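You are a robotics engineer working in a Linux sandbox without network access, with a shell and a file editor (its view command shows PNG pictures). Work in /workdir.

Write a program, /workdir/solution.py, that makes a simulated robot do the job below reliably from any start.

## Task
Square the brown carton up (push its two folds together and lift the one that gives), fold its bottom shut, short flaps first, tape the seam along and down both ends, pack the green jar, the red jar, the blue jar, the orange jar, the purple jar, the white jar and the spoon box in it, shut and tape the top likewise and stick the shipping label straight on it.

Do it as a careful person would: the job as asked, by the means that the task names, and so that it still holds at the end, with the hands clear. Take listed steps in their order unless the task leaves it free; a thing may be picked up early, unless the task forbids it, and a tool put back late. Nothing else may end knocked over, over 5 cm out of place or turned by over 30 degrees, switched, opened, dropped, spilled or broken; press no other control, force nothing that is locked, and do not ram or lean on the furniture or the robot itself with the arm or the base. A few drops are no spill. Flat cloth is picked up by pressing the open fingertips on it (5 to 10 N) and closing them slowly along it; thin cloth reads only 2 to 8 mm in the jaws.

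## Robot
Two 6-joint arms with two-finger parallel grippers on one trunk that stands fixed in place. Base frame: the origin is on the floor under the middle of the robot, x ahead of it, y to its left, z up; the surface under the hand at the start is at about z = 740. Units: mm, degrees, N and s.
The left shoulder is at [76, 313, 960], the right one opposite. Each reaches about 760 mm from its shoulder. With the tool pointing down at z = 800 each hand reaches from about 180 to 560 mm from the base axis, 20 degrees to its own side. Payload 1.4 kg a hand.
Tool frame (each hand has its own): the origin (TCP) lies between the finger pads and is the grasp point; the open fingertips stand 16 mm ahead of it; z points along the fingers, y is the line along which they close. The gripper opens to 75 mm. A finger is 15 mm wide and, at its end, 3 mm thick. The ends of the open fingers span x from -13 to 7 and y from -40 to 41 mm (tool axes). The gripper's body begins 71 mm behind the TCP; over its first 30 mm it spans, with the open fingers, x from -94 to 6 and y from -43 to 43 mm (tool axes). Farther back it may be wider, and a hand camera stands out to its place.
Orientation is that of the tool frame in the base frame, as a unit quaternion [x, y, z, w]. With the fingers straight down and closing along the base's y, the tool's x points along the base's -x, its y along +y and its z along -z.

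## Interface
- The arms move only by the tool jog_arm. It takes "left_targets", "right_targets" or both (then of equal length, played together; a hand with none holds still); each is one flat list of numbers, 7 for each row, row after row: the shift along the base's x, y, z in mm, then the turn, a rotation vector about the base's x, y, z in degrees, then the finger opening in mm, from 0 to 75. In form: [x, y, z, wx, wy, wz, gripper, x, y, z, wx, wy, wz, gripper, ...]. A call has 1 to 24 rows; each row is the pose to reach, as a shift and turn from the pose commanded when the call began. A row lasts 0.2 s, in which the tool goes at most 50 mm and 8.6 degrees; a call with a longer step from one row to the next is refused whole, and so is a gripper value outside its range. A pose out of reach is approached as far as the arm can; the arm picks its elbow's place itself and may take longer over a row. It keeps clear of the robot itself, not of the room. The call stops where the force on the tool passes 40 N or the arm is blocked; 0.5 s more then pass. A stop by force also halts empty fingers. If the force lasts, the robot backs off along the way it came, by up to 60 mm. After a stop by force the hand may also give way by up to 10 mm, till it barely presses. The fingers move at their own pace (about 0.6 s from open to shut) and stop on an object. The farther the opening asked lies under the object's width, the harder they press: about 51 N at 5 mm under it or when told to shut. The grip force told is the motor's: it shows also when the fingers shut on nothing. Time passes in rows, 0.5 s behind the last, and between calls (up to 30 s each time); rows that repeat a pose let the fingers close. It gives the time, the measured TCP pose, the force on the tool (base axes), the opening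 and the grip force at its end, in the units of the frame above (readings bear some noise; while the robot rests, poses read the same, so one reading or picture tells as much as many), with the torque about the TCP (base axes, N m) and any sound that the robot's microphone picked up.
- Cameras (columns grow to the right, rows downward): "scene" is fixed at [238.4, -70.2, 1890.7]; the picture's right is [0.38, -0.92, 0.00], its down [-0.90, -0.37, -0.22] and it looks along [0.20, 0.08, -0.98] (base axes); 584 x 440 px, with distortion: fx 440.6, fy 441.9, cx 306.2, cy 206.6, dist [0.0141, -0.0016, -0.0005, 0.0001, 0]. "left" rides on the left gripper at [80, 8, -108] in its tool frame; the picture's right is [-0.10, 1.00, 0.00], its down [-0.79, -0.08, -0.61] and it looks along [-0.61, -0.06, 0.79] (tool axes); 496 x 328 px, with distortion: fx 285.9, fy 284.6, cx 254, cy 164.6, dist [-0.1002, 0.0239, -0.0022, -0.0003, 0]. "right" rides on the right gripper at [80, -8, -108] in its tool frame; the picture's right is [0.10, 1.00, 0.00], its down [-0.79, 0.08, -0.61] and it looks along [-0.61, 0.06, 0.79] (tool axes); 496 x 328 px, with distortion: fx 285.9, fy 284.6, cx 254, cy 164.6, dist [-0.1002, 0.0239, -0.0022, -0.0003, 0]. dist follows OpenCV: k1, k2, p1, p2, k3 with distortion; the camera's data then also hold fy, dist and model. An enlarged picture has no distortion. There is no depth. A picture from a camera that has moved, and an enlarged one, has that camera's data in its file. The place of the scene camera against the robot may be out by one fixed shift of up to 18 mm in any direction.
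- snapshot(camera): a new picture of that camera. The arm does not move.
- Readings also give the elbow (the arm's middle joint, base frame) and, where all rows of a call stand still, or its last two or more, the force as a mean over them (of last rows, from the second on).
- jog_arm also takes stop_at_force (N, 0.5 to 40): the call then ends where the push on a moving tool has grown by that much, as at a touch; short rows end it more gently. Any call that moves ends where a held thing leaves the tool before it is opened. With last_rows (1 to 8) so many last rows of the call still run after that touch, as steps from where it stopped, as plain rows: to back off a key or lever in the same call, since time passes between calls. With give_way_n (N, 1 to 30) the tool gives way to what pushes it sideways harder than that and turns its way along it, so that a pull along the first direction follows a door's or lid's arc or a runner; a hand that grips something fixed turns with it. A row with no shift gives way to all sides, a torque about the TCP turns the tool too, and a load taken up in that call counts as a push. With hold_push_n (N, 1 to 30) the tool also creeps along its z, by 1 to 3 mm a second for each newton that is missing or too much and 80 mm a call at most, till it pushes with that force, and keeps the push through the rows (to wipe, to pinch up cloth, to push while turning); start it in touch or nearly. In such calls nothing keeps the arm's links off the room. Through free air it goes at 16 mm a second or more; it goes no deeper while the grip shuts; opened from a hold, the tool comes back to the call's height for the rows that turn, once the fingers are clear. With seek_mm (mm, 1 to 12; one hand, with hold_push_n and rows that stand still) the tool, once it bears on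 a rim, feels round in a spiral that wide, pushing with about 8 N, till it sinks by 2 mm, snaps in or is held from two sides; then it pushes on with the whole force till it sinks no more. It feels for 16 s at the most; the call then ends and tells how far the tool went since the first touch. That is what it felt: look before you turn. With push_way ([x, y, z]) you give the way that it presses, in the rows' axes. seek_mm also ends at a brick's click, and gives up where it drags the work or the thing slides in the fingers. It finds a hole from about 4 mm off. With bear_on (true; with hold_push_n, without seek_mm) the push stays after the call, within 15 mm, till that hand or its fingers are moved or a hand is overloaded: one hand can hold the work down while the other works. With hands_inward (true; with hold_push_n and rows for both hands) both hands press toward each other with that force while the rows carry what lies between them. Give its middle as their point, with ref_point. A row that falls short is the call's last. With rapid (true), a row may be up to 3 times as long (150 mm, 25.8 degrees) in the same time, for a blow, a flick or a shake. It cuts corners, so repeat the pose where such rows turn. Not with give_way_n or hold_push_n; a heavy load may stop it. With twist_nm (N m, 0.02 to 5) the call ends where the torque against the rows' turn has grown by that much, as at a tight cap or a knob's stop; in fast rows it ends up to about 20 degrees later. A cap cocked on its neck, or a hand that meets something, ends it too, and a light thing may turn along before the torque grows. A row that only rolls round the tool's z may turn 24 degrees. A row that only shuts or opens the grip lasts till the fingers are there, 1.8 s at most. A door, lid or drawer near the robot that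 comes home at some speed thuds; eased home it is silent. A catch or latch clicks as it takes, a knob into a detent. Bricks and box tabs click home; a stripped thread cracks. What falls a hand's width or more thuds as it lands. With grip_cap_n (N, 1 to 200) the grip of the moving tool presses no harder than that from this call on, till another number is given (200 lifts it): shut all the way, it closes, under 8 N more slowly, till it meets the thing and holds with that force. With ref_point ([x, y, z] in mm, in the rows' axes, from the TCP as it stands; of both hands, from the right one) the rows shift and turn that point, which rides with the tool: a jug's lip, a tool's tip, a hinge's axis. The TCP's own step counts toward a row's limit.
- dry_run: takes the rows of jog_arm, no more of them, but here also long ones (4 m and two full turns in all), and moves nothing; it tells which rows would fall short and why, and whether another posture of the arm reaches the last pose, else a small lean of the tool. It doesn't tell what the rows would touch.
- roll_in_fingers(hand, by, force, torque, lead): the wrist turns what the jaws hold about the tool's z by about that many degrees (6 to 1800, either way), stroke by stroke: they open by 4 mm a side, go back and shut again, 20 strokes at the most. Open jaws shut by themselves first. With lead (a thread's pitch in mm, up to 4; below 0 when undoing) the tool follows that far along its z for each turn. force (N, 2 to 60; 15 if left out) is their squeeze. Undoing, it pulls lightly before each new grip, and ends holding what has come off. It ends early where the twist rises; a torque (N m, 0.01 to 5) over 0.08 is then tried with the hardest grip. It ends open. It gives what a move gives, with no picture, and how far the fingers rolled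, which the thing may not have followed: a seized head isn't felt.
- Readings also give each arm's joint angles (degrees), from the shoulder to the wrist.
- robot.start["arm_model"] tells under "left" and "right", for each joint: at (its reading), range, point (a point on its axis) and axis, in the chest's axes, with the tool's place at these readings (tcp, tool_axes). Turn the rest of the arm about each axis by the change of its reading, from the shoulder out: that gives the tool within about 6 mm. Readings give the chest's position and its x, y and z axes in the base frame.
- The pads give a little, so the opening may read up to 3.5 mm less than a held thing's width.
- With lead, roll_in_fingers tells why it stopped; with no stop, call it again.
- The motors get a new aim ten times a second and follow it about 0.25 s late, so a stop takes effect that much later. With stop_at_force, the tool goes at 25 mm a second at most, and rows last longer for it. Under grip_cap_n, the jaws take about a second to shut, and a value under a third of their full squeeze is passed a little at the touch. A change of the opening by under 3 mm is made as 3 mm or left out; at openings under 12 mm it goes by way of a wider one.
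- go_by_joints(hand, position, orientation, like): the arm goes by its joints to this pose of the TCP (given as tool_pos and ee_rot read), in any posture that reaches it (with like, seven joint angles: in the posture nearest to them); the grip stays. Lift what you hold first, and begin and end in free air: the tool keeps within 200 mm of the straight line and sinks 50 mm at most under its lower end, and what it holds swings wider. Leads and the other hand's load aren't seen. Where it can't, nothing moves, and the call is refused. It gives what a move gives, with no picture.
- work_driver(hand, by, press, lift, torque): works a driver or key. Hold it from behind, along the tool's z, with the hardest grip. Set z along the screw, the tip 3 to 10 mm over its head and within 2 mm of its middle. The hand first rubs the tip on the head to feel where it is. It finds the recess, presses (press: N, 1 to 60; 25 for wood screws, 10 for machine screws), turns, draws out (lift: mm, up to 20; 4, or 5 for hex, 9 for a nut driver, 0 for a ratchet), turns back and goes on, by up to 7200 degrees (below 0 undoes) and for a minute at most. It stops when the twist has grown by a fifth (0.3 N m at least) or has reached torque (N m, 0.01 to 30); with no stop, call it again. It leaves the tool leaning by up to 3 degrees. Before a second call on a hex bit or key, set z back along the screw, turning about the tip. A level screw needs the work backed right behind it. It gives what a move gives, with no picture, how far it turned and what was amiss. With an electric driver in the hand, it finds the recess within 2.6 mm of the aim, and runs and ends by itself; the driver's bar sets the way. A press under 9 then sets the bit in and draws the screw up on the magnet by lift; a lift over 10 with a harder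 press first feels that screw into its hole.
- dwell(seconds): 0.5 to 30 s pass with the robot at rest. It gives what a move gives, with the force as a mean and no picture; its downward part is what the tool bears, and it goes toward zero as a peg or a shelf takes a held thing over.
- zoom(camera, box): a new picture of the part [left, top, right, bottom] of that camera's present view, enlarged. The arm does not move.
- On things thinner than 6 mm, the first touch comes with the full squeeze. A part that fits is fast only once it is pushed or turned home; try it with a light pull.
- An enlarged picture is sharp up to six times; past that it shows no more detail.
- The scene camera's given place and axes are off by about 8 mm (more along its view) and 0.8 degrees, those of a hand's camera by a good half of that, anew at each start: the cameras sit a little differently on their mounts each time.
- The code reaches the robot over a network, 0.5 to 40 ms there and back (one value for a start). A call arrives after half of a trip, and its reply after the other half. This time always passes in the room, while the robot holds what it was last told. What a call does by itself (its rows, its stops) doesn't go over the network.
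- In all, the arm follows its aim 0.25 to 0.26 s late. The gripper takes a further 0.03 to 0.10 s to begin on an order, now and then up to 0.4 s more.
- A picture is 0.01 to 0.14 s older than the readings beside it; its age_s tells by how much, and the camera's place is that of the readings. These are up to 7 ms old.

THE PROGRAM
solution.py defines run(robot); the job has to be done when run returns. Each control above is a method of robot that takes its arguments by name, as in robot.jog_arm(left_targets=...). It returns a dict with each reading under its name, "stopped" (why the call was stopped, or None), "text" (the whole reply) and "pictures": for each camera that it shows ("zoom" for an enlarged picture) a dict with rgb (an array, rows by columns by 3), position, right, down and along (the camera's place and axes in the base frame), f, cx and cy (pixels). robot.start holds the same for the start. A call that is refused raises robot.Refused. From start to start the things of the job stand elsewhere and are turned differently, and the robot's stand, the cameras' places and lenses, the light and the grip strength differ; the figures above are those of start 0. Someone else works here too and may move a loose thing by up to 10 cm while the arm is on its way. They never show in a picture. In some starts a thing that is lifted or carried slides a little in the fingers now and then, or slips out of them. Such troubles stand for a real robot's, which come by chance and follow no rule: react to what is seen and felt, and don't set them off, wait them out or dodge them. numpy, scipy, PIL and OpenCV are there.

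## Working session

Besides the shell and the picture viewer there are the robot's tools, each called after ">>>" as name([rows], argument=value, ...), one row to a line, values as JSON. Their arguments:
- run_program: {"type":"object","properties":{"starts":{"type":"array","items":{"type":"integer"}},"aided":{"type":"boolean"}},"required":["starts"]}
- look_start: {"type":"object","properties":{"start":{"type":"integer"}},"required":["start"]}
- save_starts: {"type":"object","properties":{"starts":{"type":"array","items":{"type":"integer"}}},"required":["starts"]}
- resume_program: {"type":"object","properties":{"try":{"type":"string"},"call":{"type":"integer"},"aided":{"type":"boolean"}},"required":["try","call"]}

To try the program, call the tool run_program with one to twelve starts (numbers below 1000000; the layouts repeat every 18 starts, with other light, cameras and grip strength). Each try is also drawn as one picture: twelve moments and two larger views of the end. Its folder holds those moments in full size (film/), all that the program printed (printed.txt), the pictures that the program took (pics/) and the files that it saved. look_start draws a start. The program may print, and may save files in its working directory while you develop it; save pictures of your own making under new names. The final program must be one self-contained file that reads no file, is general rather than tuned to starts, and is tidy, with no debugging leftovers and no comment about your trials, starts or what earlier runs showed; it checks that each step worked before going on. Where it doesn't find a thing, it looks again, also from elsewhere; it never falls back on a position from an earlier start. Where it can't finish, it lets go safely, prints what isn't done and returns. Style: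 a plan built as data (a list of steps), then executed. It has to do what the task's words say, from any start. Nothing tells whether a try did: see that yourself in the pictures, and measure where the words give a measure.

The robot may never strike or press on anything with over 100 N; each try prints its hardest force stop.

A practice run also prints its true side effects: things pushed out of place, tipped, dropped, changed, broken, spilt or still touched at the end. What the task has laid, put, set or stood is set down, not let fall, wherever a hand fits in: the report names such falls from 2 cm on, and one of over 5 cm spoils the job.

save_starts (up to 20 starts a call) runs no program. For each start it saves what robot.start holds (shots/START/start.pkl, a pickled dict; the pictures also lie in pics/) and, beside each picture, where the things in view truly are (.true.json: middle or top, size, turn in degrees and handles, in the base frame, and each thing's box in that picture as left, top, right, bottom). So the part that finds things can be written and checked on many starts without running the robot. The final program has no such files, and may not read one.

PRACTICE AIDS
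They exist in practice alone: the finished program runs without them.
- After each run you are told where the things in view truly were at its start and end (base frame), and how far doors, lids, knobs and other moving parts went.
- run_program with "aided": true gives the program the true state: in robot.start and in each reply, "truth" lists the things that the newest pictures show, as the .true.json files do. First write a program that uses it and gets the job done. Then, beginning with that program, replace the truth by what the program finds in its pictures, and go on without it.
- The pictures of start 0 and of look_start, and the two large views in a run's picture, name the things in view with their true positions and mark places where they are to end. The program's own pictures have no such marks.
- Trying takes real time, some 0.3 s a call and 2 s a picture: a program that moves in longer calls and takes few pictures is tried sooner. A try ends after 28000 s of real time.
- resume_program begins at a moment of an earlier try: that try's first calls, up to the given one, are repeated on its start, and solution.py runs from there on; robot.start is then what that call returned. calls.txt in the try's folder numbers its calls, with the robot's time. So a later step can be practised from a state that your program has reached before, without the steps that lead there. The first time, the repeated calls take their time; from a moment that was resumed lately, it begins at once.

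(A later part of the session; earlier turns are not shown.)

```bash
cd /workdir; cat src/o_pack.py src/p_label.py; cat dev/aid.py dev/x18.py dev/b.sh; cat dev/off.py dev/offs.sh
```

```text
# ---------------------------------------------------------------------------------------------
# Packing. An item's frame lies in the middle of its foot.
# ---------------------------------------------------------------------------------------------

SPOON_BOX = 'spoon box'
ITEMS = ('green jar', 'red jar', 'blue jar', 'orange jar', 'purple jar', 'white jar', SPOON_BOX)
JAR_RADIUS, JAR_HEIGHT, SPOON_SIZE = 24, 56, vec(115, 34, 32)
FLOOR, WORK = -SHORT_WALL / 2, vec(410, -20, TABLE)
# Where each item is lowered into the box and where it is slid to, x toward the left hand.
PATTERN = (((60, 10), (85, 27)), ((45, -20), (85, -27)), ((10, 15), (37.5, 27)), ((-3, -20), (37.5, -27)),
           ((-36, 15), (-10.5, 27)), ((-50, -20), (-10.5, -27)), ((-80, 0), (-67, 0)))


def item_solids(name, pose):
    if name == SPOON_BOX:
        return [block(pose, SPOON_SIZE * vec(-0.5, -0.5, 0), SPOON_SIZE * vec(0.5, 0.5, 1))]
    return [drum(pose, JAR_RADIUS, JAR_HEIGHT)]


def item_balls(name):
    if name == SPOON_BOX:
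        return vec(np.linspace(-42, 42, 5), 0, 17, 17)
    return vec(0, 0, vec(24, 36), 24)


def item_width(name):
    return SPOON_SIZE[1] if name == SPOON_BOX else 2 * JAR_RADIUS


Hold = namedtuple('Hold', 'lean offset depth')


def item_grasp(name, hold, tilt=0):
    """The tool's pose on an item: leaning, off its middle, the pads this deep under its top."""
    height = SPOON_SIZE[2] if name == SPOON_BOX else JAR_HEIGHT
    return (shift(-hold.offset, 0, height - hold.depth) @ rot(X, tilt) @ rot(Y, -hold.lean) @ DOWN
            @ shift(0, 0, 8 - TIP))


def packing_holds(name):
    if name == SPOON_BOX:
        return [Hold(lean, offset, 6) for lean in (-8, 0, 10, 20) for offset in (20, 32, 44)]
    return [Hold(lean, 0, 10) for lean in (-16, -8, 0, 8, 16, 24)]


def moving_holds(name):
    if name == SPOON_BOX:
        return [Hold(lean, offset, 13) for lean in (0, 15, -15, 30, 45) for offset in (0, -35, 35)]
    return [Hold(lean, 0, 18 - lean / 6) for lean in (0, 15, -15, 30, 42, 52, 58, 63)]


def item_spins(name):
    return range(0, 360, 180 if name == SPOON_BOX else 15)


def table_options(cell, hand, name, pose, hold, taking=True):
    """Ways down to an item's place on the table, and back up. The jaws straighten a skew spoon box."""
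    slack = (0, -12, 12, -25, 25) if name == SPOON_BOX and taking else (0,)
    c = choices(spin=item_spins(name), opening=(75, item_width(name) + 14), slant=(0, 0.6), skew=slack,
                tilt=slack if hold.depth > 10 else (0,))
    away = unit((place(pose) - place(cell.box)) * (X + Y))
    lifts = shift(vec(85, 45, 15, 0)[:, None] * (Z + c.slant[..., None] * away))
    offset = shift(-hold.offset, 0, 0)
    poses = lifts @ pose @ rot(Z, c.spin) @ offset @ rot(Z, c.skew) @ inv(offset) @ item_grasp(name, hold, c.tilt)
    own = gap(carried(lifts[:, :2] @ pose, item_balls(name)), cell.solids('table', name)).min(-1)
    cost = (75 - c.opening) / 60 * (1 + np.abs(c.skew)) + (np.abs(c.skew) + np.abs(c.tilt)) / 40 + c.slant / 4
    return cell.options(hand, poses, c.opening, np.where(own > 0, cost.ravel(), np.inf), without=[name])


def floor(box):
    """The frame in the middle of the box's floor, x toward the left hand."""
    return box @ rot(Z, 90 * sides_by_hand(box, SHORT_FLAPS)['left']) @ shift(0, 0, FLOOR)


def packed_pose(box, name):
    return floor(box) @ shift(*PATTERN[ITEMS.index(name)][1], 0) @ rot(Z, 90)


def pack_options(cell, hand, name, hold):
    """Ways to lower an item into the box and slide it to its place, nudging its neighbours along."""
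    c = choices(spin=item_spins(name), tilt=(0, -8, 8) if name == SPOON_BOX else (0,), back=(0, -8, 12))
    start, end = PATTERN[ITEMS.index(name)]
    entry = -60 * SIDE[hand]
    stops = np.array([(entry, 0, 175), (start[0], start[1] / 2, 100), (*start, 42), (*end, 5),
                      (*end, 3 * (name == SPOON_BOX)), (*end, 30), (end[0], 0, 90), (entry, 0, 150)])
    stops = stops - c.back[..., None] * np.isin(range(8), (1, 2))[:, None] * X
    grasp = item_grasp(name, hold, c.tilt)
    poses = floor(cell.box) @ shift(stops) @ rot(Z, 90 + c.spin) @ grasp
    packed = ITEMS[:ITEMS.index(name)]
    inside = [solid for other in packed for solid in item_solids(other, packed_pose(cell.box, other))]
    around = cell.solids('table', name, *packed)
    fingers, own = carried(poses, finger_balls(item_width(name))), carried(poses @ inv(grasp), item_balls(name))
    free = np.min([gap(carried(poses, HAND_BODY), around + inside).min(-1), gap(fingers, around).min(-1) + 5,
                   gap(fingers[:, 2], inside) + 3, gap(own[:, 2], around + inside)], 0)
    nudge = np.maximum(0, -gap(fingers[:, 4], inside))
    merits = merit(joint_room(cell.arms[hand].joints_for(poses)).min(-1), 2 * free) - nudge / 20
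    merits = merits - np.ravel(np.abs(c.tilt) + np.abs(c.back)) / 100
    return [Option(merits[n], n, poses[n], 0) for n in np.argsort(-merits)[:1] if np.isfinite(merits[n])]


def take_item(cell, hand, name, hold, option):
    """Picks an item up, after a last look at it from just above."""
    arm, way = cell.arms[hand], option.way
    cell.travel(hand, way[0], option.opening[0])
    if hold.lean < 35:
        found = item_search(cell, name)([take_view(cell, hand)], cell.items[name], 12)
        off = place(found.pose) - place(cell.items[name])
        print('item check', found.sure, off)  #dbg
        expect(found.sure and norm(off) < 8, f'the {name} is no longer where it was')
        way = shift(off / 2) @ way
    cell.move(speed=15, hold=1, **{hand: map(Aim, way[1:])})
    width = cell.grip(hand, 0)
    cell.st('gripped', [hand])  #dbg
    expect(abs(width - item_width(name)) < 6, f'the hand missed the {name}')
    del cell.things[name]
    grasp = inv(cell.items[name]) @ option.way[-1]
    arm.load = Load(name, grasp, 1.2, 0 * Z, carried(inv(grasp), item_balls(name)))
    cell.move(speed=15, **{hand: map(Aim, way[-2::-1])})


def leave_item(cell, hand, hold, way_in, opening, way_out):
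    arm, name = cell.arms[hand], cell.arms[hand].load.name
    cell.travel(hand, way_in[0])
    cell.move(speed=18, hold=1, **{hand: map(Aim, way_in[1:-2])})
    cell.st('down', [hand])  #dbg
    cell.move(speed=8, hold=1, **{hand: map(Aim, way_in[-2:])})
    cell.st('slid', [hand])  #dbg
    expect(abs(arm.width - item_width(name)) < 6, f'the {name} slipped out of the hand')
    arm.load = NO_LOAD
    cell.grip(hand, opening)
    cell.set_item(name, way_in[-1] @ inv(item_grasp(name, hold)))
    cell.move(speed=15, **{hand: map(Aim, way_out)})


def bare_spots(cell, name):
    """Places of the table for an item, away from the work and near the left hand, the best first."""
    c = choices(x=range(180, 660, 25), y=range(-300, 600, 25), yaw=range(0, 180, 45 if name == SPOON_BOX else 180))
    spots = on_table(c.x, c.y, c.yaw)[:, 0]
    room = gap(carried(spots, item_balls(name)), cell.solids('table', name))
    costs = (np.abs(norm((place(spots) - BASE['left'])[:, :2]) - 340) / 120 - np.minimum(room, 60) / 25
             + np.maximum(0, 330 - norm(place(spots) - WORK)) / 70)
    usable = (room > 20) & (cell.inside_table(place(spots)) > 15)
    return spots[usable][np.argsort(costs[usable])]


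def move_item(cell, name, suits):
    """Sets an item down on a bare place of the table whose pose `suits`."""
    takes = [(options[0].merit - abs(hold.lean) / 150, hand, hold, options[0])
             for hand in HANDS for hold in moving_holds(name)
             if (options := table_options(cell, hand, name, cell.items[name], hold))]
    expect(takes, f'the {name} is out of reach')
    takes = sorted(takes, key=lambda take: -take[0])[:3]
    spots, plans = bare_spots(cell, name), []
    while len(spots) and len(plans) < 3 and top(plans)[0] < GOOD:
        score, plan = top((weakest(score, puts[0].merit), (hand, hold, take, puts[0])) for score, hand, hold, take in takes
                          if (puts := table_options(cell, hand, name, spots[0], hold, taking=False)))
        if plan and suits(spots[0]):
            plans.append((score, plan))
        spots = spots[norm(place(spots) - place(spots[0])) + np.abs(heading(spots) - heading(spots[0])) > 40]
    hand, hold, take, put = best(*plans)
    print('move', name, hand, hold, take.merit.round(2), put.merit.round(2), I(place(put.way[-1])))  #dbg
    take_item(cell, hand, name, hold, take)
    leave_item(cell, hand, hold, put.way, put.opening[0], put.way[-2::-1])
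    cell.go_home(hand)
    find_item(cell, name)


def packing_ways(cell, name):
    """The best few ways into the box for an item: hand, hold and option."""
    puts = [(hand, hold, options[0]) for hand in HANDS for hold in packing_holds(name)
            if (options := pack_options(cell, hand, name, hold))]
    return sorted(puts, key=lambda put: -put[2].merit)[:6]


def plan_pick(cell, name, pose, puts):
    """The best way to take an item from this pose so that it can go in by one of the ways `puts`."""
    return top((weakest(put.merit, takes[0].merit), (hand, hold, takes[0], put)) for hand, hold, put in puts
               if (takes := table_options(cell, hand, name, pose, hold)))


def pack_item(cell, name):
    """Puts an item in its place in the box, first setting it nearer if need be."""
    puts = packing_ways(cell, name)
    expect(puts, f'there is no room in the carton for the {name}')
    wanted = min(FAIR, puts[0][2].merit - 0.3)
    if plan_pick(cell, name, cell.items[name], puts)[0] < wanted:
        move_item(cell, name, lambda pose: plan_pick(cell, name, pose, puts)[0] > wanted)
    hand, hold, take, put = best(plan_pick(cell, name, cell.items[name], puts))
    print('pack', name, hand, hold, take.merit.round(2), put.merit.round(2))  #dbg
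    take_item(cell, hand, name, hold, take)
    leave_item(cell, hand, hold, put.way[:5], item_width(name) + 5, put.way[5:])
    cell.packed.append(name)
    del cell.things[name]
    cell.go_home(hand)


# ---------------------------------------------------------------------------------------------
# The label. Its frame lies in its middle, x along it from the free end toward the feeder.
# ---------------------------------------------------------------------------------------------

LABEL_LONG, LABEL_WIDE, LABEL_FREE, LABEL_LEVEL = 114, 76, 28, 75


def feeder_solids(label):
    return [block(label, (-33, -60, -LABEL_LEVEL), (85, 60, -1))]


def label_solid(label):
    return block(label, (-LABEL_LONG / 2, -LABEL_WIDE / 2, 0), (LABEL_LONG / 2, LABEL_WIDE / 2, 0.2))


def label_pinches():
    """Tool poses that pinch the label's free end, in a frame on the line where that end bends."""
    c = choices(y=(-20, 0, 20), swing=range(-60, 61, 15), dip=(20, 30, 40), roll=(-90, 90))
    pinches = (rot(Y, c.dip) @ shift(-16, c.y, 0) @ rot(Z, c.swing) @ rot(Y, -90) @ rot(Z, c.roll)
               @ DOWN @ shift(0, 0, -TIP))
    return pinches, (c.dip / 60 + np.abs(c.swing) / 200).ravel() - 0.6


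def label_goals(box):
    """Places for the label: on one long flap, its long side along the seam."""
    return [lid(box) @ rot(Z, turn) @ shift(0, y, 0) for turn in (0, 180) for y in (-33, 33)]


def wipe_options(cell, hand, goal, start, end):
    """Ways to stroke along the label with shut fingertips that trail behind the hand."""
    c = choices(spin=range(0, 360, 30), lean=(5, 20, 35, 50), tilt=range(-45, 46, 15))
    stops = shift(vec(start, start, start, end, end), 0, vec(50, 15, 0, 0, 50))
    poses = (goal @ stops @ rot(X, c.tilt) @ rot(Y, np.sign(end - start) * c.lean) @ rot(Z, c.spin)
             @ DOWN @ shift(-1, 0, -TIP))
    return cell.options(hand, poses, 0, np.hypot(c.lean - 25, c.tilt) / 200, without=['carton'],
                        touched=[lid_solid(lid(cell.box))])


def plan_label(cell):
    """The right hand's ways to the label and onto the box, and the left hand's hold on it."""
    pinches, cost = label_pinches()
    takes = cell.label @ shift(LABEL_FREE - LABEL_LONG / 2, 0, 2) @ pinches
    level = shift(0, 0, place(cell.label)[2] - at(takes, TIP * Z)[..., 2]) @ takes
    takes = np.concatenate([shift(along(cell.label, -35 * X)) @ level, level, takes], 1)
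    taking = merit(*cell.room('right', takes, 26, without=['feeder'], touched=cell.things['feeder']))
    hanging, heights = LABEL_LONG - LABEL_FREE, vec(80, 55, 36, 18, 2)
    rolling = shift(LABEL_LONG / 2 - np.sqrt(hanging ** 2 - np.minimum(heights, 55) ** 2), 0, heights)
    rolling = np.array([*rolling, shift(-28, 0, 4) @ rolling[-1], shift(-60, 0, 50) @ rolling[-1]])
    plans = []
    for goal in label_goals(cell.box):
        lays = cell.options('right', goal @ rolling @ pinches, 10, cost + np.maximum(0, 2 - taking),
                            without=['carton'], touched=[lid_solid(lid(cell.box))])
        wipes = wipe_options(cell, 'right', goal, -5, -LABEL_LONG / 2 - 5)
        for lay in lays[:8:2]:
            busy = arm_balls('right', lay.way[4:], 10)
            holds = press_options(cell, 'left', goal, [(45, -15), (45, 15)], 0, busy)[:10]
            score, ways = cell.pair([hold._replace(way=hold.way[-1:], opening=0, number=n)
                                     for n, hold in enumerate(holds)], wipes)
            if ways:
                plans.append((weakest(lay.merit, score),
                              (takes[lay.number], lay, ways['right'], holds[ways['left'].number])))
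    return top(plans)


def stick_label(cell):
    """Peels the label off its feeder, rolls it onto the lid from its far end and strokes it down."""
    arm = cell.arms['right']
    take, lay, wipe, hold = best(plan_label(cell))
    print('label', lay.merit, wipe.merit, hold.merit)  #dbg
    cell.travel('right', take[0], 26)
    cell.move(speed=10, hold=1, right=map(Aim, take[1:]))
    cell.grip('right', 0)
    cell.move(speed=10, right=[Aim(shift(along(cell.label, step)) @ take[-1]) for step in ((-5, 0, 12), (-30, 0, 100))])
    drooping = cell.label @ shift(LABEL_FREE - LABEL_LONG / 2, 0, 2) @ rot(Y, 40)
    arm.load = Load('label', None, 0, 0 * Z, carried(inv(take[-1]) @ drooping, vec(vec(20, 55, 90).repeat(2), [-28, 28] * 3, 0, 15)))
    cell.travel('right', lay.way[0])
    label_rep(cell, 'over')  #dbg
    arm.load = NO_LOAD
    cell.move(speed=7, hold=1, right=map(Aim, lay.way[1:5]))
    label_rep(cell, 'laid')  #dbg
    bear_down(cell, 'left', hold, 12)
    cell.grip('right', 8)
    cell.move(speed=7, right=map(Aim, lay.way[5:]))
    label_rep(cell, 'out')  #dbg
    cell.travel('right', wipe.way[0], 0)
    cell.move(speed=8, right=[Aim(pose, 0, -force * Z) for pose, force in zip(wipe.way, (0, 0, 4, 4, 0))])
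    label_rep(cell, 'wiped')  #dbg
    cell.go_home('right')
    let_up(cell, 'left')
    cell.go_home('left')


# ---- development aids (never in the final program)
import pickle, time, sys
np.set_printoptions(precision=1, suppress=True, linewidth=170)
def I(v): return '['+' '.join(f'{x:.0f}' for x in np.ravel(v))+']'
class Dev(Cell):
    def __init__(s,robot,cal=None):
        IN_SIM.append(1); Cell.__init__(s,robot); s.log=[]; s.n=0; s.truth={}; s.x={}; s.see(robot.start)
        if 'scene' in robot.start.get('pictures',{}): s.scene={k:v for k,v in robot.start['pictures']['scene'].items() if k!='rgb'}
    def see(s,r):
        s.t=r.get('t',getattr(s,'t',0)); s.fresh={t['name'] for t in r.get('truth',[])}
        for t in r.get('truth',[]): s.truth[t['name']]=t
    def call(s,control,**kw):
        r=Cell.call(s,control,**kw); s.n+=1; s.see(r)
        extra=[l for l in r['text'].split('\n') if l and not any(l.startswith(k) for k in('stops so','t:','left_','right_','chest','left joints','right joints'))]
        if extra and control=='jog_arm' and not('stop_at_force' in kw and len(extra)==1): print(f'[{s.n}]',[e[:150] for e in extra])
        s.log.append(dict({k:v for k,v in r.items() if k not in('pictures','text','arm_model')},n=s.n,control=control,cams={c:{k:v for k,v in p.items() if k!='rgb'} for c,p in r.get('pictures',{}).items()},
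            arms={h:dict(pose=a.pose,reading=a.reading,errors=a.errors) for h,a in s.arms.items()}))
        return r
    def mark(s,name):
        """state for resume_program"""
        st={k:v for k,v in s.__dict__.items() if k not in('robot','log','views','sightings','on_carton')}
        open(f'state_{name}.pkl','wb').write(pickle.dumps(plain(st)))
    def troubled(s):
        import traceback; print('   at',' < '.join(f'{f.name}:{f.lineno}' for f in traceback.extract_tb(sys.exc_info()[2])[::-1]),f'[{s.n}]'); s.troubles=getattr(s,'troubles',[])+[str(sys.exc_info()[1])[:60]]; s.snap('scene'); s.ang()
    def save(s): pickle.dump(s.log,open('log.pkl','wb'))
    def snap(s,c): return s.call('snapshot',camera=c)['pictures'][c]
    def zoom_at(s,p,size):
        c=s.scene; d=np.asarray(p,float)-c['position']; z=d@c['along']; u=c['cx']+c['f']*(d@c['right'])/z; v=c['cy']+c['f']*(d@c['down'])/z
        w=min(size*c['f']/z/2,219); u=np.clip(u,w*1.32,584-w*1.32); v=np.clip(v,w,440-w)
        return s.call('zoom',camera='scene',box=[int(b) for b in(max(0,u-w*1.32),v-w,min(584,u+w*1.32),v+w)])
    def st(s,tag='',hs=HANDS):
        o=f'[{s.n}] {tag}'
        for h in hs:
            a=s.arms[h]; p=at(a.pose,a.contact); o+=f' |{h[0].upper()} p{I(p)} e{I(p-at(a.aim,a.contact))} F{a.push()} w{a.width:.0f}'
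        print(o)
    def ang(s,tag=''):
        print('   ',tag,' '.join(f"{''.join(w[0] for w in n.split()[2:])}={t['now']:.0f}{'' if n in s.fresh else '?'}" for n,t in sorted(s.truth.items(),key=lambda x:x[0][::-1]) if 'now' in t and 'carton' in n and n not in('brown carton back wall',) and abs(t['now'])>1.5),
              *[f"{I(t['centre'])} y{t['yaw']:.0f} t{t['tilt']}" for n,t in s.truth.items() if n=='brown carton'])
def plain(o):
    if isinstance(o,tuple) and hasattr(o,'_fields'): return {'@t':type(o).__name__,'v':[plain(x) for x in o]}
    if isinstance(o,dict): return {k:plain(v) for k,v in o.items()}
    if isinstance(o,(list,tuple)): return type(o)(plain(x) for x in o)
    if type(o).__name__ in globals() and hasattr(o,'__dict__'): return {'@o':type(o).__name__,'v':plain(o.__dict__)}
    return o
def unplain(o):
    if isinstance(o,dict):
        if o.get('@t')=='Load' and len(o['v'])==3: return NO_LOAD
        if '@t' in o: return globals()[o['@t']](*[unplain(x) for x in o['v']])
        if '@o' in o: x=object.__new__(globals()[o['@o']]); x.__dict__.update(unplain(o['v'])); return x
        return {k:unplain(v) for k,v in o.items()}
    if isinstance(o,(list,tuple)): return type(o)(unplain(x) for x in o)
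    return o
def resume(robot,run,name):
    import glob; IN_SIM.append(1)
    d=object.__new__(Dev); d.__dict__.update(unplain(pickle.load(open(glob.glob(f'/workdir/runs/{run}*/state_{name}.pkl')[0],'rb')))); d.robot=robot; d.log=[]; d.views=[]
    return d
def truth_things(d):
    for n,t in d.truth.items():
        T=on_table(*t['centre'][:2],t.get('yaw',0)) if 'centre' in t else None
        if n.endswith('jar'): d.things[n]=[drum(T,24,56)]
        if n=='spoon box': d.things[n]=[block(T,(-58,-17,0),(58,17,32))]
def true_box(d,bottom_up):
    """pose of the upright carton (z up) from the truth"""
    t=d.truth['brown carton']
    c=np.array(t['centre'],float); near=d.guess
    yaw=heading(near)+wrap(t['yaw']-heading(near),180); y=along(rot(Z,yaw),Y); s=np.sign((place(near)-c)@y)
    T=shift(c+s*76.75*y)@rot(Z,yaw); T[2,3]=TABLE+(HALF_FLAT if bottom_up else 49); return T
def true_gun(d):
    g=d.truth['red tape gun']; return on_table(*g['handles'][0][:2],g['yaw'])@shift(0,0,GUN_LEVEL)
def gun_now(d,tag=''):
    g=d.truth['red tape gun']; a=d.arms['right']; G=a.pose@inv(d.grasp)
    print(tag,'gun',I(g['centre']),I(g['handles'][0]),g['yaw'],g['tilt'],'' if 'red tape gun' in d.fresh else 'STALE','model',I(at(G,(92.7,17.8,0))),I(place(G)))
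def tape_rep(d,seam,tag,pic=230):
    R=d.arms['right']; r=d.call('dwell',seconds=.6); p=at(inv(seam)@R.pose,R.contact); Gn=inv(seam)@R.pose@inv(TAPE_GRASP)
    print(tag,'roller',I(p),'e',I(atan2(-Gn[2,0],-Gn[0,0])),'axis',I(100*Gn[:3,2]),'F',along(inv(seam),R.push()),'felt',along(inv(seam),-np.array(r['right_mean force'])-4.6*Z),'w',r['right_width'],end='')
    if pic: d.zoom_at(at(R.pose,R.contact),pic)
    d.ang()
def label_rep(d,tag,size=260):
    d.zoom_at(at(lid(d.box),(0,0,20)),size); t=d.truth['shipping label']; print(tag,I(at(inv(lid(d.box)),t['centre'])),round(wrap(t['yaw']-90-heading(d.box),180)),t['tilt'],t['foot_top_z'],'' if t['name'] in d.fresh else 'STALE'); d.ang()

_take_view=take_view
def take_view(cell,hand,pose=None):
    v=_take_view(cell,hand,pose); v.n=cell.n; v.truth={k:cell.truth[k] for k in cell.fresh}; v.tag=getattr(cell,'tag',''); v.errors=cell.arms[hand].errors.copy(); v.width=cell.arms[hand].width; v.tool=cell.arms[hand].reading
    VIEWS.append(v); return v
VIEWS=[]
def save_views():
    out=[]
    for v in VIEWS:
        o={k:x for k,x in v.__dict__.items() if k!='tints'}; o['clear']=cv2.imencode('.png',np.uint8(o['clear']*255))[1]; o['rgb']=cv2.imencode('.png',np.ascontiguousarray(o['rgb']))[1]; out.append(plain(o))
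    pickle.dump(out,open('views.pkl','wb'))
def load_views(f):
    V=[]
    for o in pickle.load(open(f,'rb')):
        v=object.__new__(View); v.__dict__.update(unplain(o)); v.clear=np.float32(cv2.imdecode(v.clear,-1)/255); v.rgb=cv2.imdecode(v.rgb,-1); V.append(v)
        if hasattr(v,'distortion'):
            K=np.vstack([np.c_[np.diag(v.focus),v.centre],Z]); m,_=cv2.initUndistortRectifyMap(K,np.array(v.distortion,float),None,K,v.rgb.shape[1::-1],cv2.CV_32FC2)
            v.rgb=cv2.remap(v.rgb,m,None,cv2.INTER_CUBIC); v.clear=np.float32(cv2.remap(v.clear,m,None,cv2.INTER_NEAREST))
        v.tints=v.against_table()
    return V
def true_flat(d):
    c=d.truth['brown carton']; return on_table(*c['centre'][:2],c['yaw']+90)@shift(0,-75,0)

import builtins
def print(*a,**k):
    """everything goes to out.txt; only say() reaches the reply"""
    if 'FAKE' in globals() or not IN_SIM: return builtins.print(*a,**k)
    with open('out.txt','a') as f: builtins.print(*a,**k,file=f)
def say(*a): builtins.print(*a)
IN_SIM=[]
def compare_truth(d):
    """perceived places against the truth, after a rigid fit (kept as d.gauge: mine -> true)"""
    T=d.truth; P={n:(place(d.items[n]),T[n]['centre']) for n in ITEMS if n in T}
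    P.update(flat=(place(d.sleeve),T['brown carton']['centre']),gun=(place(d.gun),T['red tape gun']['handles'][0]),label=(place(d.label),T['shipping label']['centre']))
    A,B=[np.array([[*p[k][:2],0] for p in P.values()]) for k in(0,1)]
    r=least_squares(lambda x:(at(shift(*x[:2],0)@rot(Z,x[2]),A)-B)[:,:2].ravel(),np.zeros(3),loss='soft_l1'); d.gauge=shift(*r.x[:2],0)@rot(Z,r.x[2])
    return f'gauge{r.x} '+' '.join(f'{n[:3]}{I(e)}' for n,e in zip(P,r.fun.reshape(-1,2)))+' yaw'+str(vec(wrap(heading(d.sleeve)-T['brown carton']['yaw']-90),wrap(heading(d.gun)-T['red tape gun']['yaw']),wrap(heading(d.label)-T['shipping label']['yaw']-90),wrap(heading(d.items[SPOON_BOX])-T[SPOON_BOX]['yaw'],180))+r.x[2])

def report(d,name,found,true):
    e=at(d.gauge,place(found))-true; print('   found',name,I(place(found)),I(heading(found)),'err',I(e),'' if name in d.fresh else '?')
def box_error(d):
    t=d.truth['brown carton']; B=d.gauge@d.box; c=at(inv(B),t['centre'])
    return f"err {I([c[0],abs(c[1])-76.75,c[2]])} yaw {wrap(heading(B)-t['yaw'],180):.1f}{'' if 'brown carton' in d.fresh else '?'}"
_find_box=find_box
def find_box(d):
    r=_find_box(d); print('   box',I(place(d.box)),I(heading(d.box)),box_error(d) if hasattr(d,'gauge') else '',I(r),end=''); d.ang(); return r
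def go(d,first=0,last=99):
    t0=time.time(); k=first
    try:
        for k,step in list(enumerate(PLAN))[first:last]:
            print(f'== {k} {step.name} [call {d.n} t={d.t:.0f} real {time.time()-t0:.0f}]'); d.mark(str(k))
            if not attempt(d,step): say('FAILED',k,step.name,getattr(d,'troubles',[])); return
            if k==2: print(compare_truth(d))
        d.mark(str(k+1)); say('done',getattr(d,'troubles',[]))
    except Exception:
        import traceback; print(traceback.format_exc()); say('CRASH',k,traceback.format_exc()[-200:])
    finally:
        if 'FAKE' not in globals(): save_views()
def run(robot): go(Dev(robot))
#!/bin/bash
# b.sh experiment.py -> solution.py from src modules + aids + experiment
cd /workdir; cat src/[a-y]*.py dev/aid.py "$@" > solution.py; python3 -m py_compile solution.py
"""plans the whole job offline from a recorded 'seen' state: no physics, perception assumed right.  off.py START [first [last]]"""
import sys,glob,pickle,os,time,numpy as np
sys.path.insert(0,'/workdir'); import solution as S
start=sys.argv[1]; first=int(sys.argv[2]) if len(sys.argv)>2 else 3; last=int(sys.argv[3]) if len(sys.argv)>3 else 99
os.makedirs(f'/tmp/off{start}',exist_ok=True); os.chdir(f'/tmp/off{start}')
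f=f'state_{first}.pkl' if first>3 else (sorted(glob.glob(f'/workdir/runs/*_start{start}/state_3.pkl')) or glob.glob(f'/workdir/runs/058_start{start}/state_seen.pkl'))[-1]
if len(sys.argv)>4: f=glob.glob(f'/workdir/runs/{sys.argv[4]}_start{start}/state_{first}.pkl')[0]
d=object.__new__(S.Dev); d.__dict__.update(S.unplain(pickle.load(open(f,'rb')))); d.log=[]; d.views=[]
if 'seen' in f: d.flat=d.sleeve; d.bottom_up=False; d.table=S.footing(d,('carton','feeder',*S.ITEMS))
class Fake:
    class Refused(Exception): pass
    def __init__(s): s.T={h:a.command for h,a in d.arms.items()}; s.r={'t':d.t}; s.jog_arm(**{h+'_targets':[0]*6+[a.opening] for h,a in d.arms.items()})
    def jog_arm(s,**kw):
        for h in S.HANDS:
            if h+'_targets' in kw:
                rows=np.reshape(kw[h+'_targets'],(-1,7)); n=len(rows); r=rows[-1]; T=S.twist([0,0,0,*r[3:6]])@s.T[h]; T[:3,3]=s.T[h][:3,3]+r[:3]; s.T[h]=T; q=S.inverse(h,T)
                s.r.update({h+'_tool_pos':list(T[:3,3]),h+'_ee_rot':list(S.Rotation.from_matrix(T[:3,:3]).as_quat()),h+'_width':r[6],h+'_joint angles':[*q[:2],0,*q[2:]]})
        s.r.update(t=s.r['t']+.5+.2*n,stopped=None,text='',pictures={}); return dict(s.r)
    def dwell(s,seconds): return dict(s.r,**{h+'_mean force':[0,0,0] for h in S.HANDS})
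d.robot=Fake(); S.FAKE=True; S.TRIES=1
def expect(ok,msg):
    if not ok and ('room' in msg or 'reach' in msg): raise S.Trouble(msg)
S.expect=expect; nop=lambda *a,**k:None
S.find_box=lambda c:np.array(c.upper); S.take_view=S.tape_rep=S.label_rep=nop
S.find_sleeve=S.find_item=S.find_label=lambda c,*a:c.go_home(*S.HANDS); S.find_gun=lambda c:c.go_home('right')
S.item_search=S.gun_search=lambda *a:(lambda v,near,r:S.Found(near,True)); S.Dev.st=S.Dev.ang=S.Dev.snap=nop; S.Dev.press=lambda *a,**k:0
S.go(d,first,last)
#!/bin/bash
# offs.sh "starts" [first [last]] -> /tmp/offN.txt
cd /workdir; export OMP_NUM_THREADS=1 OPENBLAS_NUM_THREADS=1
echo $1 | tr ' ' '\n' | xargs -P2 -I{} sh -c "python3 dev/off.py {} $2 $3 > /tmp/off{}.txt 2>&1"
```

```bash
cd /workdir; for s in 1 15; do echo "#### $s"; cat runs/059_start$s/out.txt | cut -c1-220 | head -70; done; for s in 4 12 13; do echo "#### $s"; cat runs/059_start$s/out.txt; tail -3 runs/059_start$s/printed.txt; tail -2 runs/059_start$s/calls.txt | cut -c1-200; done; free -m; nproc
```

```text
#### 1
== 0 measure the arms against the carton and the board [call 0 t=0 real 0]
== 1 find the things on the table [call 97 t=132 real 141]
green jar 0.74 red jar 0.87 blue jar 0.87 orange jar 0.85 purple jar 0.77 white jar 0.45 == 2 feel the height of the table [call 148 t=236 real 232]
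touch left [359.7 199.8 738.3]
touch left [440.3 200.4 738. ]
touch right [ 339.8 -240.8  738.8]
touch right [ 459.8 -360.3  745.8]
after [np.float64(739.9), np.float64(739.2), np.float64(737.6), np.float64(742.0)]
gauge[-8.1  0.8  0.4] gre[0 -1] red[1 0] blu[-1 -2] ora[0 2] pur[-2 -1] whi[0 -1] spo[0 1] fla[-1 2] gun[1 1] lab[0 -1] yaw[-0.4 -0.5  0.5 -0.1]
== 3 square the carton up [call 216 t=316 real 295]
[229] squeezed(1,) |L p[415 163 747] e[-0 -8 4] F[ -0.8 -16.3   0.8] w0 |R p[402 -192 753] e[1 9 3] F[ 1.1 17.7 -3.2] w36
     lw=2 rw=2? [443 67 742] y-82 t0
[230] squeezed(2, 3, 4) |L p[414 165 747] e[-1 -6 4] F[ -0.6 -12.    0.1] w0 |R p[400 -174 822] e[3 7 2] F[ 0.3 10.6 -2.3] w35
     lw=32 rw=2? bbf=4 [443 67 742] y-81 t0
[231] squeezed(5, 6, 7) |L p[415 166 771] e[-0 -4 2] F[-0.2 -4.4  1. ] w0 |R p[395 -143 860] e[3 3 1] F[ 0.1  4.5 -1.4] w35
     lw=58 rw=2? bbf=4 [443 65 755] y-81 t7
[232] squeezed(8, 9) |L p[434 41 772] e[0 0 1] F[-0.  -6.  -0.7] w0 |R p[405 -227 882] e[-0 3 1] F[ 0.3  2.6 -1.4] w35
     lw=77 rw=2? bbf=4 [463 -59 757] y-82 t8
[233] squeezed(10, 11) |L p[433 41 751] e[-1 -2 3] F[-0.3 -2.8  0.2] w0 |R p[395 -163 887] e[-0 4 1] F[ 0.1  0.7 -0.3] w35
     lw=98 rw=2? bbf=2 [459 -62 746] y-83 t2
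[259] over |L p[419 143 877] e[-0 1 -1] F[-0.4  1.   0.7] w0 |R p[384 -94 826] e[-1 -2 0] F[ 0.6  1.1 -3.7] w35
     lw=34 rw=2? [440 142 743] y-85 t1
== 4 stand it bottom up [call 270 t=408 real 375]
stand -inf 1.7
carry [400 0 860] [98] [np.float64(1.92), np.float64(1.58)]
[274] carried |L p[430 88 880] e[-9 -15 9] F[-0.4  1.4  1.2] w0 |R p[397 -112 894] e[-1 13 11] F[-0.3  0.5  0.1] w0
     lw=29 rw=29 [449 121 742] y-93 t0
[276] carried |L p[366 98 898] e[7 -13 9] F[-0.2 -0.3 -0. ] w0 |R p[392 -105 900] e[0 13 11] F[-0.7  1.3 -0.8] w0
     lw=29 rw=29 [449 121 742] y-93 t0
[278] carried |L p[390 101 868] e[6 -14 10] F[-0.   0.4  0.3] w0 |R p[416 -101 869] e[0 14 11] F[ 0.1 -0.3  0.4] w0
     lw=29 rw=29 [449 121 742] y-93 t0
   box [413 15 860] [95] err [98 -22 -118] yaw 8.6 [43 6 20 46]     lw=29 rw=29? [449 121 742] y-93 t0
== 5 fold the bottom shut [call 290 t=459 real 430]
flaps [np.float64(1.97), np.float64(1.97)]
[294] pushed |L p[394 154 844] e[-9 19 -9] F[0.2 0.  0.2] w62 |R p[420 -123 846] e[-4 -17 -7] F[ 0.7  0.9 -1.9] w62
     lw=29 rw=29? [449 121 742] y-93 t0
   box [422 56 860] [86] err [64 -45 -118] yaw -0.4 [82 7 104 2]     lw=29 rw=29? [449 121 742] y-93 t0
short [23 19] seen [82 7 104 2]
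flaps [np.float64(2.0), np.float64(1.79)]
[309] pushed |L p[390 60 888] e[-18 4 -25] F[ 0.5 -0.1 -0.5] w0 |R p[419 35 891] e[-16 -20 -24] F[ 0.2  0.7 -1.4] w0
     lw=29? rw=29 [449 121 742] y-93 t0
   box [414 56 860] [87] err [63 -36 -118] yaw 0.7 [88 82 91 41]     lw=29 rw=29? [449 121 742] y-93 t0
short [31 35] seen [88 82 91 41]
== 6 tape the bottom [call 321 t=542 real 493]
stand -inf 1.86
carry [420 -40 860] [133] [np.float64(2.2), np.float64(2.18)]
[325] carried |L p[400 135 913] e[1 -12 11] F[ 0.2 -1.6 -1.9] w0 |R p[426 -66 913] e[-9 17 10] F[ 0.3  0.5 -0.8] w0
     lw=29 rw=29 [449 121 742] y-93 t0
[327] carried |L p[360 31 927] e[18 -14 25] F[-0.   0.4  0.1] w0 |R p[479 -113 911] e[-21 11 7] F[-0.2  0.6 -0.2] w0
     lw=29? rw=29 [449 121 742] y-93 t0
[329] carried |L p[360 31 910] e[18 -14 26] F[ 3.3 -4.  -4.6] w0 |R p[479 -112 894] e[-22 11 8] F[-0.2  1.4 -0.8] w0
     lw=29? rw=29 [449 121 742] y-93 t0
   box [408 21 860] [89] err [97 -28 -118] yaw 2.9 [88 91 88 66]     lw=29 rw=29? [449 121 742] y-93 t0
gun turn 2.0871332715040625 [395 -420 769] [54]
gun check True [-1 1 0]
gun check True [1 -1 0]
tape the bottom: there is no room for the hands
   at expect:25 < best:655 < tape:1851 < tape_seam:2320 < attempt:2408 [380]
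     lw=29? rw=29? [449 121 742] y-93 t0
   box [430 34 860] [102] err [76 -33 -118] yaw 14.9 [88 84 88 84]     lw=29 rw=29? [449 121 742] y-93 t0
stand -inf 1.87
carry [440 -60 860] [133] [np.float64(2.22), np.float64(2.16)]
[402] carried |L p[401 107 918] e[5 -14 15] F[-1.3  2.5  1.8] w0 |R p[462 -78 917] e[-11 20 14] F[10.  19.2 -7.3] w0
     lw=29 rw=29 [449 121 742] y-93 t0
[404] carried |L p[376 7 929] e[14 -19 27] F[ 1.4 -0.9 -1.4] w0 |R p[504 -126 920] e[-17 17 16] F[ 6.  13.3 -6.1] w0
     lw=29? rw=29 [449 121 742] y-93 t0
[406] carried |L p[377 7 911] e[14 -18 27] F[ 1.4 -1.  -1.4] w0 |R p[504 -127 901] e[-16 17 16] F[ 6.  14.1 -6.8] w0
     lw=29? rw=29 [449 121 742] y-93 t0
   box [409 14 860] [90] err [103 -27 -118] yaw 3.6 [89 91 88 70]     lw=29 rw=29? [449 121 742] y-93 t0
gun check True [-1 -1 0]
#### 15
== 0 measure the arms against the carton and the board [call 0 t=0 real 0]
== 1 find the things on the table [call 99 t=145 real 150]
green jar 0.81 red jar 0.93 blue jar 0.89 orange jar 0.87 purple jar 0.88 white jar 0.5 == 2 feel the height of the table [call 149 t=244 real 242]
touch left [319.2  80.4 737.9]
touch left [460.1  99.9 737.4]
touch right [ 339.2 -319.6  739.1]
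touch right [ 438.9 -439.9  737.9]
after [np.float64(739.2), np.float64(738.8), np.float64(739.6), np.float64(738.7)]
gauge[-5.4 -0.9 -0.1] gre[-2 1] red[1 0] blu[-1 -1] ora[1 -0] pur[-1 1] whi[86 -15] spo[0 1] fla[1 -0] gun[0 -0] lab[-2 0] yaw[ 0.4 -0.  -0.6  0.9]
== 3 square the carton up [call 231 t=340 real 317]
Traceback (most recent call last):
  File "solution.py", line 2557, in go
    if not attempt(d,step): say('FAILED',k,step.name,getattr(d,'troubles',[])); return
           ~~~~~~~^^^^^^^^
  File "solution.py", line 2408, in attempt
    step.action(cell, *step.arguments)
    ~~~~~~~~~~~^^^^^^^^^^^^^^^^^^^^^^^
  File "solution.py", line 2282, in square
    make_room(cell, lambda then: plan_square(then)[0])
    ~~~~~~~~~^^^^^^^^^^^^^^^^^^^^^^^^^^^^^^^^^^^^^^^^^
  File "solution.py", line 2201, in make_room
    move_item(cell, name, harmless)
    ~~~~~~~~~^^^^^^^^^^^^^^^^^^^^^^
  File "solution.py", line 2031, in move_item
    if (options := table_options(cell, hand, name, cell.items[name], hold))]
                   ~~~~~~~~~~~~~^^^^^^^^^^^^^^^^^^^^^^^^^^^^^^^^^^^^^^^^^^
  File "solution.py", line 1942, in table_options
    away = unit((place(pose) - place(cell.box)) * (X + Y))
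                               ~~~~~^^^^^^^^^^
  File "solution.py", line 112, in place
    return pose[..., :3, 3]
           ~~~~^^^^^^^^^^^^
TypeError: 'NoneType' object is not subscriptable

#### 4
== 0 measure the arms against the carton and the board [call 0 t=0 real 0]
== 1 find the things on the table [call 96 t=134 real 135]
123 192.0 s snapshot
124 195.6 s jog_arm
#### 12
== 0 measure the arms against the carton and the board [call 0 t=0 real 0]
== 1 find the things on the table [call 100 t=156 real 156]
120 199.9 s snapshot
121 203.9 s jog_arm
#### 13
== 0 measure the arms against the carton and the board [call 0 t=0 real 0]
== 1 find the things on the table [call 98 t=145 real 150]
112 182.0 s snapshot
113 185.6 s jog_arm
               total        used        free      shared  buff/cache   available
Mem:            3984         365        3385          13         457        3619
Swap:              0           0           0
2
```

```bash
cd /workdir; for s in 14 16 17; do echo "#### $s"; cat runs/059_start$s/out.txt | cut -c1-200 | sed -n '/== 2/,$p' | grep -v "^touch\|squeezed\|carried\|^     lw" | head -42; done
```

```text
#### 14
green jar 0.81 red jar 0.85 blue jar 0.79 orange jar 0.78 purple jar 0.87 white jar 0.63 == 2 feel the height of the table [call 148 t=246 real 237]
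after [np.float64(739.4), np.float64(738.7), np.float64(739.6), np.float64(738.3)]
gauge[ 2.3 -1.4 -0. ] gre[0 -0] red[0 1] blu[-2 -0] ora[0 1] pur[1 -0] whi[-1 -0] spo[-1 0] fla[2 -2] gun[1 0] lab[-1 -0] yaw[-0.2  0.1 -0.7 -1.3]
== 3 square the carton up [call 228 t=342 real 309]
[263] over |L p[517 136 879] e[-1 -0 -0] F[ 0.1 -0.  -0.2] w0 |R p[484 -85 848] e[-0 5 6] F[ 1.2 -0.2 -6.5] w34
== 4 stand it bottom up [call 274 t=434 real 382]
stand -inf 1.41
carry [420 -20 860] [90] [np.float64(2.17), np.float64(1.33)]
   box [410 -20 860] [89] err [1 -6 -4] yaw -2.4 [4 1 2 -7]     lw=88 rw=88 [341 -19 857] y-89 t88
== 5 fold the bottom shut [call 302 t=501 real 445]
flaps [np.float64(1.97), np.float64(1.97)]
[306] pushed |L p[413 108 851] e[-1 7 -2] F[ 0.1  2.2 -2.2] w62 |R p[409 -147 851] e[1 -6 -2] F[-1.8 -3.6  2.1] w62
   box [422 -18 860] [90] err [3 5 -4] yaw 0.1 [92 -5 93 4]     lw=87 rw=87 lbf=88 rbf=89 [342 -17 857] y-90 t88
short [7 7] seen [92 -5 93 4]
flaps [np.float64(1.8), np.float64(2.0)]
[321] pushed |L p[432 -11 908] e[-3 8 -7] F[-0.2 -1.2 -7.7] w0 |R p[404 -20 907] e[-4 -2 -6] F[ 0.3  0.3 -8. ] w0
   box [416 61 860] [93] err [8 1 -4] yaw 1.8 [88 48 88 53]     lw=87 rw=87 bbf=48 lbf=90 rbf=90? fbf=48 [340 63 857] y-89 t88
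short [11 8] seen [88 48 88 53]
== 6 tape the bottom [call 341 t=597 real 523]
stand -inf 1.87
carry [440 -60 860] [133] [np.float64(2.21), np.float64(2.16)]
   box [437 -61 860] [134] err [3 2 0] yaw 0.5 [88 48 84 49]     lw=88? rw=88 bbf=48 lbf=88 rbf=89 fbf=48 [381 -116 861] y-46 t90
gun turn 1.9204665436642667 [397 -397 769] [58]
gun check True [-1 1 0]
gun check True [0 -1 0]
tape [np.float64(2.03), np.float64(1.69)]
[395] borne |L p[369 10 906] e[-9 10 -4] F[  0.7  -1.3 -15.6] w42
1 roller [-109 -0 -47] e [95] axis [-1 100 -0] F [ 6.9 -2.1 -2.7] felt [ 6.1 -1.  -1.1] w 21.8     lw=88 rw=88? bbf=90 lbf=90 rbf=89? fbf=90 [371 -107 866] y-46 t88
[403] ['heard: rip, rip']
[404] ['heard: rip']
7 roller [-75 15 5] e [78] axis [6 100 4] F [ 7.5  0.6 -0.9] felt [ 8.   0.6 -4.2] w 21.9     lw=88 rw=88? bbf=90 lbf=90 rbf=89? fbf=90 [353 -88 881] y-47 t89
[407] ['heard: rip, snap']
9 roller [82 17 -6] e [50] axis [-0 100 6] F [ 3.4  0.7 -1.3] felt [ 4.2 -0.3 -2.2] w 21.8     lw=88? rw=92 bbf=53 lbf=90? rbf=89 fbf=54 [256 1 821] y-45 t67
[422] borne |L p[422 45 890] e[1 11 -12] F[-0.9  0.3 -6.7] w0
tape the bottom: the left hand slid off the lid
   at expect:25 < bear_down:1819 < tape:1871 < tape_seam:2320 < attempt:2408 [422]
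   box [299 100 860] [143] err [-21 23 -36] yaw 4.5 [90 86 90 85]     lw=92 rw=92? bbf=53 lbf=89 rbf=89? fbf=56? [259 6 824] y-41 t69
stand -inf -inf
tape the bottom: there is no room for the carton
   at expect:25 < stand_box:2245 < tape_seam:2311 < attempt:2408 [450]
tape the bottom: there is no room for the hands
   at expect:25 < best:655 < look:870 < locate:1126 < find_box:1153 < find_box:2551 < attempt:2407 [455]
#### 16
green jar 0.87 red jar 0.84 blue jar 0.74 orange jar 0.76 purple jar 0.77 white jar 0.62 == 2 feel the height of the table [call 139 t=225 real 221]
after [np.float64(739.4), np.float64(739.0), np.float64(739.6), np.float64(739.0)]
gauge[ 2.  -0.1  0.2] gre[1 1] red[-1 -0] blu[-1 1] ora[-0 1] pur[-1 1] whi[0 -2] spo[1 -1] fla[2 1] gun[1 -1] lab[-1 -0] yaw[ 0.  -0.2 -0.5  0.6]
== 3 square the carton up [call 219 t=318 real 292]
[256] over |L p[575 93 880] e[0 1 2] F[ 0.8 -2.5 -1.6] w0 |R p[497 -125 845] e[5 4 5] F[-0.2 -0.2 -4.7] w34
== 4 stand it bottom up [call 267 t=413 real 370]
stand -inf 1.76
carry [420 -20 860] [98] [np.float64(2.17), np.float64(1.64)]
   box [421 -26 860] [100] err [10 2 0] yaw 0.7 [-17 2 3 1]     lw=87 rw=87 [343 -28 861] y-81 t90
== 5 fold the bottom shut [call 295 t=476 real 421]
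flaps [np.float64(1.97), np.float64(1.97)]
[299] pushed |L p[399 100 850] e[-2 7 -3] F[-1.8  3.1  0.5] w62 |R p[441 -152 852] e[-1 -7 -1] F[ 0.9 -2.3 -2.4] w62
   box [421 -25 860] [98] err [3 1 0] yaw -0.2 [93 1 90 1]     lw=87 rw=87 lbf=90 rbf=90 [345 -32 861] y-82 t90
short [8 7] seen [93 1 90 1]
flaps [np.float64(1.88), np.float64(2.02)]
[314] pushed |L p[437 -19 910] e[4 6 -5] F[-1.5 -0.  -6.4] w0 |R p[403 -29 909] e[-4 -3 -4] F[  3.    0.8 -11. ] w0
   box [418 -25 860] [100] err [4 1 0] yaw 0.1 [95 49 86 46]     lw=87 rw=87 bbf=48? lbf=90 rbf=90 fbf=49 [343 -34 861] y-80 t90
short [8 7] seen [95 49 86 46]
== 6 tape the bottom [call 326 t=568 real 492]
stand -inf 1.84
carry [460 -60 860] [133] [np.float64(2.22), np.float64(2.15)]
   box [462 -60 860] [132] err [-0 1 0] yaw -0.2 [97 47 88 47]     lw=91 rw=91 bbf=48? lbf=90? rbf=90 fbf=49 [406 -110 861] y-48 t90
gun turn 1.9332307104446187 [391 -440 769] [58]
gun check True [-1 1 0]
gun check True [-0 -1 0]
tape [np.float64(2.03), np.float64(1.53)]
[384] borne |L p[402 8 906] e[-3 4 -2] F[  0.1  -0.3 -14.5] w42
1 roller [-114 -1 -46] e [94] axis [-2 100 -1] F [ 7.  -1.6 -1.4] felt [ 6.2 -1.2 -0.7] w 21.8     lw=90 rw=91? bbf=90 lbf=90 rbf=90? fbf=90 [404 -108 864] y-48 t90
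[392] ['heard: rip']
[393] ['heard: rip']
7 roller [-78 15 6] e [77] axis [6 100 5] F [ 7.9  0.6 -0.9] felt [ 8.7  0.4 -3.7] w 22.1     lw=90 rw=91? bbf=91 lbf=97 rbf=90? fbf=91 [383 -88 879] y-49 t89
[396] ['heard: rip']
[398] ['heard: snap']
9 roller [97 14 -12] e [53] axis [-2 100 6] F [ 1.2 -0.1 -1.6] felt [ 2.2 -0.8 -1.6] w 21.8     lw=90? rw=92 bbf=53 lbf=90? rbf=90 fbf=53 [256 10 822] y-45 t67
[411] borne |L p[444 55 873] e[-6 18 -29] F[-0.2 -0.4 -1.3] w0
tape the bottom: the left hand slid off the lid
   at expect:25 < bear_down:1819 < tape:1871 < tape_seam:2320 < attempt:2408 [411]
   box [300 98 860] [140] err [-22 20 -38] yaw 4.8 [90 90 90 83]     lw=92 rw=92? bbf=53 lbf=89 rbf=89? fbf=53? [257 11 822] y-45 t67
stand -inf 1.4
carry [460 -40 860] [133] [np.float64(1.08), np.float64(2.15)]
   box [363 90 860] [134] err [-5 1 0] yaw -1.2 [92 52 90 52]     lw=91 rw=91? bbf=54 lbf=90 rbf=90? fbf=53 [312 34 861] y-45 t90
gun check True [0 -2 0]
#### 17
green jar 0.85 red jar 0.88 blue jar 0.76 orange jar 0.9 purple jar 0.72 white jar 0.74 == 2 feel the height of the table [call 153 t=245 real 238]
after [np.float64(739.5), np.float64(739.1), np.float64(739.2), np.float64(739.2)]
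gauge[-3.8  1.2  0.6] gre[1 -1] red[-0 2] blu[-2 1] ora[1 1] pur[-3 -1] whi[-0 -1] spo[-0 -1] fla[1 2] gun[1 0] lab[-0 -0] yaw[ 0.  -0.2 -0.4 -0.2]
== 3 square the carton up [call 233 t=338 real 308]
[255] over |L p[321 158 877] e[1 -0 -1] F[0.1 1.4 1.1] w0 |R p[307 -61 851] e[-0 7 5] F[-0.4  0.1 -7.9] w33
== 4 stand it bottom up [call 266 t=404 real 364]
stand -inf 2.06
carry [380 0 818] [98] [np.float64(2.23), np.float64(2.21)]
   box [384 -12 818] [98] err [0 -0 -3] yaw 0.1 [0 1 0 0]     lw=90 rw=90 [377 -7 742] y-82 t0
stand -inf 1.66
carry [400 -20 860] [98] [np.float64(2.12), np.float64(1.43)]
   box [402 -20 860] [98] err [2 3 0] yaw -0.2 [-0 -0 0 2]     lw=90 rw=90 [319 -25 861] y-81 t90
== 5 fold the bottom shut [call 307 t=520 real 529]
flaps [np.float64(1.97), np.float64(1.97)]
[311] pushed |L p[385 108 851] e[-1 8 -2] F[-0.5  2.6 -2.3] w62 |R p[420 -144 853] e[-1 -5 -0] F[ 1.6 -1.4 -4.7] w62
   box [402 -18 860] [97] err [1 4 0] yaw -0.3 [92 -0 92 2]     lw=90 rw=90 lbf=91 rbf=89 [319 -23 861] y-82 t90
short [8 5] seen [92 -0 92 2]
flaps [np.float64(1.89), np.float64(2.02)]
[326] pushed |L p[418 -13 910] e[3 4 -4] F[-1.5  0.8 -6.1] w0 |R p[384 -19 907] e[-5 -0 -6] F[ 1.6 -0.2 -9.7] w0
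   box [402 -16 860] [101] err [3 3 0] yaw 0.1 [88 47 98 49]     lw=87 rw=87 bbf=48? lbf=91 rbf=90 fbf=48? [320 -24 861] y-79 t90
short [6 8] seen [88 47 98 49]
== 6 tape the bottom [call 338 t=604 real 601]
stand -inf 1.72
carry [420 -20 860] [133] [np.float64(2.21), np.float64(2.18)]
   box [420 -21 860] [132] err [1 2 0] yaw -0.9 [94 48 88 49]     lw=89 rw=89? bbf=48? lbf=91? rbf=89 fbf=48 [357 -67 861] y-47 t90
gun turn 1.9983333333333335 [293 -421 769] [71]
gun check True [1 0 0]
[373] ['stopped in row 8 (right hand): the force on the tool passed its limit at 49 N (the readings are from after the stop); the commanded pose is now the me']
tape the bottom: stopped in row 8 (right hand): the force on the tool passed its limit at 49 N (the readings are from after the stop); the commanded pose is now the measured one
   at play:500 < move:469 < lay_gun:1775 < tape_seam:2317 < attempt:2408 [373]
[380] ['stopped in row 2 (right hand): the force on the tool passed its limit at 41 N (the readings are from after the stop); the commanded pose is now the me']
letting go: stopped in row 2 (right hand): the force on the tool passed its limit at 41 N (the readings are from after the stop); the commanded pose is now the measured one
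   box [420 -21 860] [132] err [1 2 0] yaw -0.8 [93 48 88 49]     lw=89 rw=89? bbf=48? lbf=91? rbf=89 fbf=48 [357 -67 861] y-47 t90
gun turn 1.9983333333333335 [293 -421 769] [71]
gun check True [1 1 0]
gun check True [-1 0 0]
tape [np.float64(2.03), np.float64(1.24)]
[423] borne |L p[357 45 907] e[-6 2 -3] F[  0.3   0.  -14.1] w42
1 roller [-116 5 -51] e [93] axis [-1 100 0] F [ 7.2 -1.1 -0. ] felt [ 6.8 -0.4 -0.3] w 21.9     lw=88 rw=89? bbf=90 lbf=91 rbf=90? fbf=90 [357 -67 861] y-47 t90
[431] ['heard: rip']
7 roller [-90 27 -2] e [75] axis [8 99 7] F [10.   2.2  1.7] felt [10.1  1.1 -3.5] w 22.2     lw=89 rw=89? bbf=90 lbf=91 rbf=90? fbf=90 [346 -56 873] y-47 t90
9 roller [99 15 -13] e [53] axis [-0 100 5] F [-3.4 -6.8 -9.7] felt [ 3.2 -0.8 -1. ] w 21.9     lw=92 rw=92? bbf=53 lbf=90 rbf=89 fbf=53 [227 118 861] y-53 t90
```

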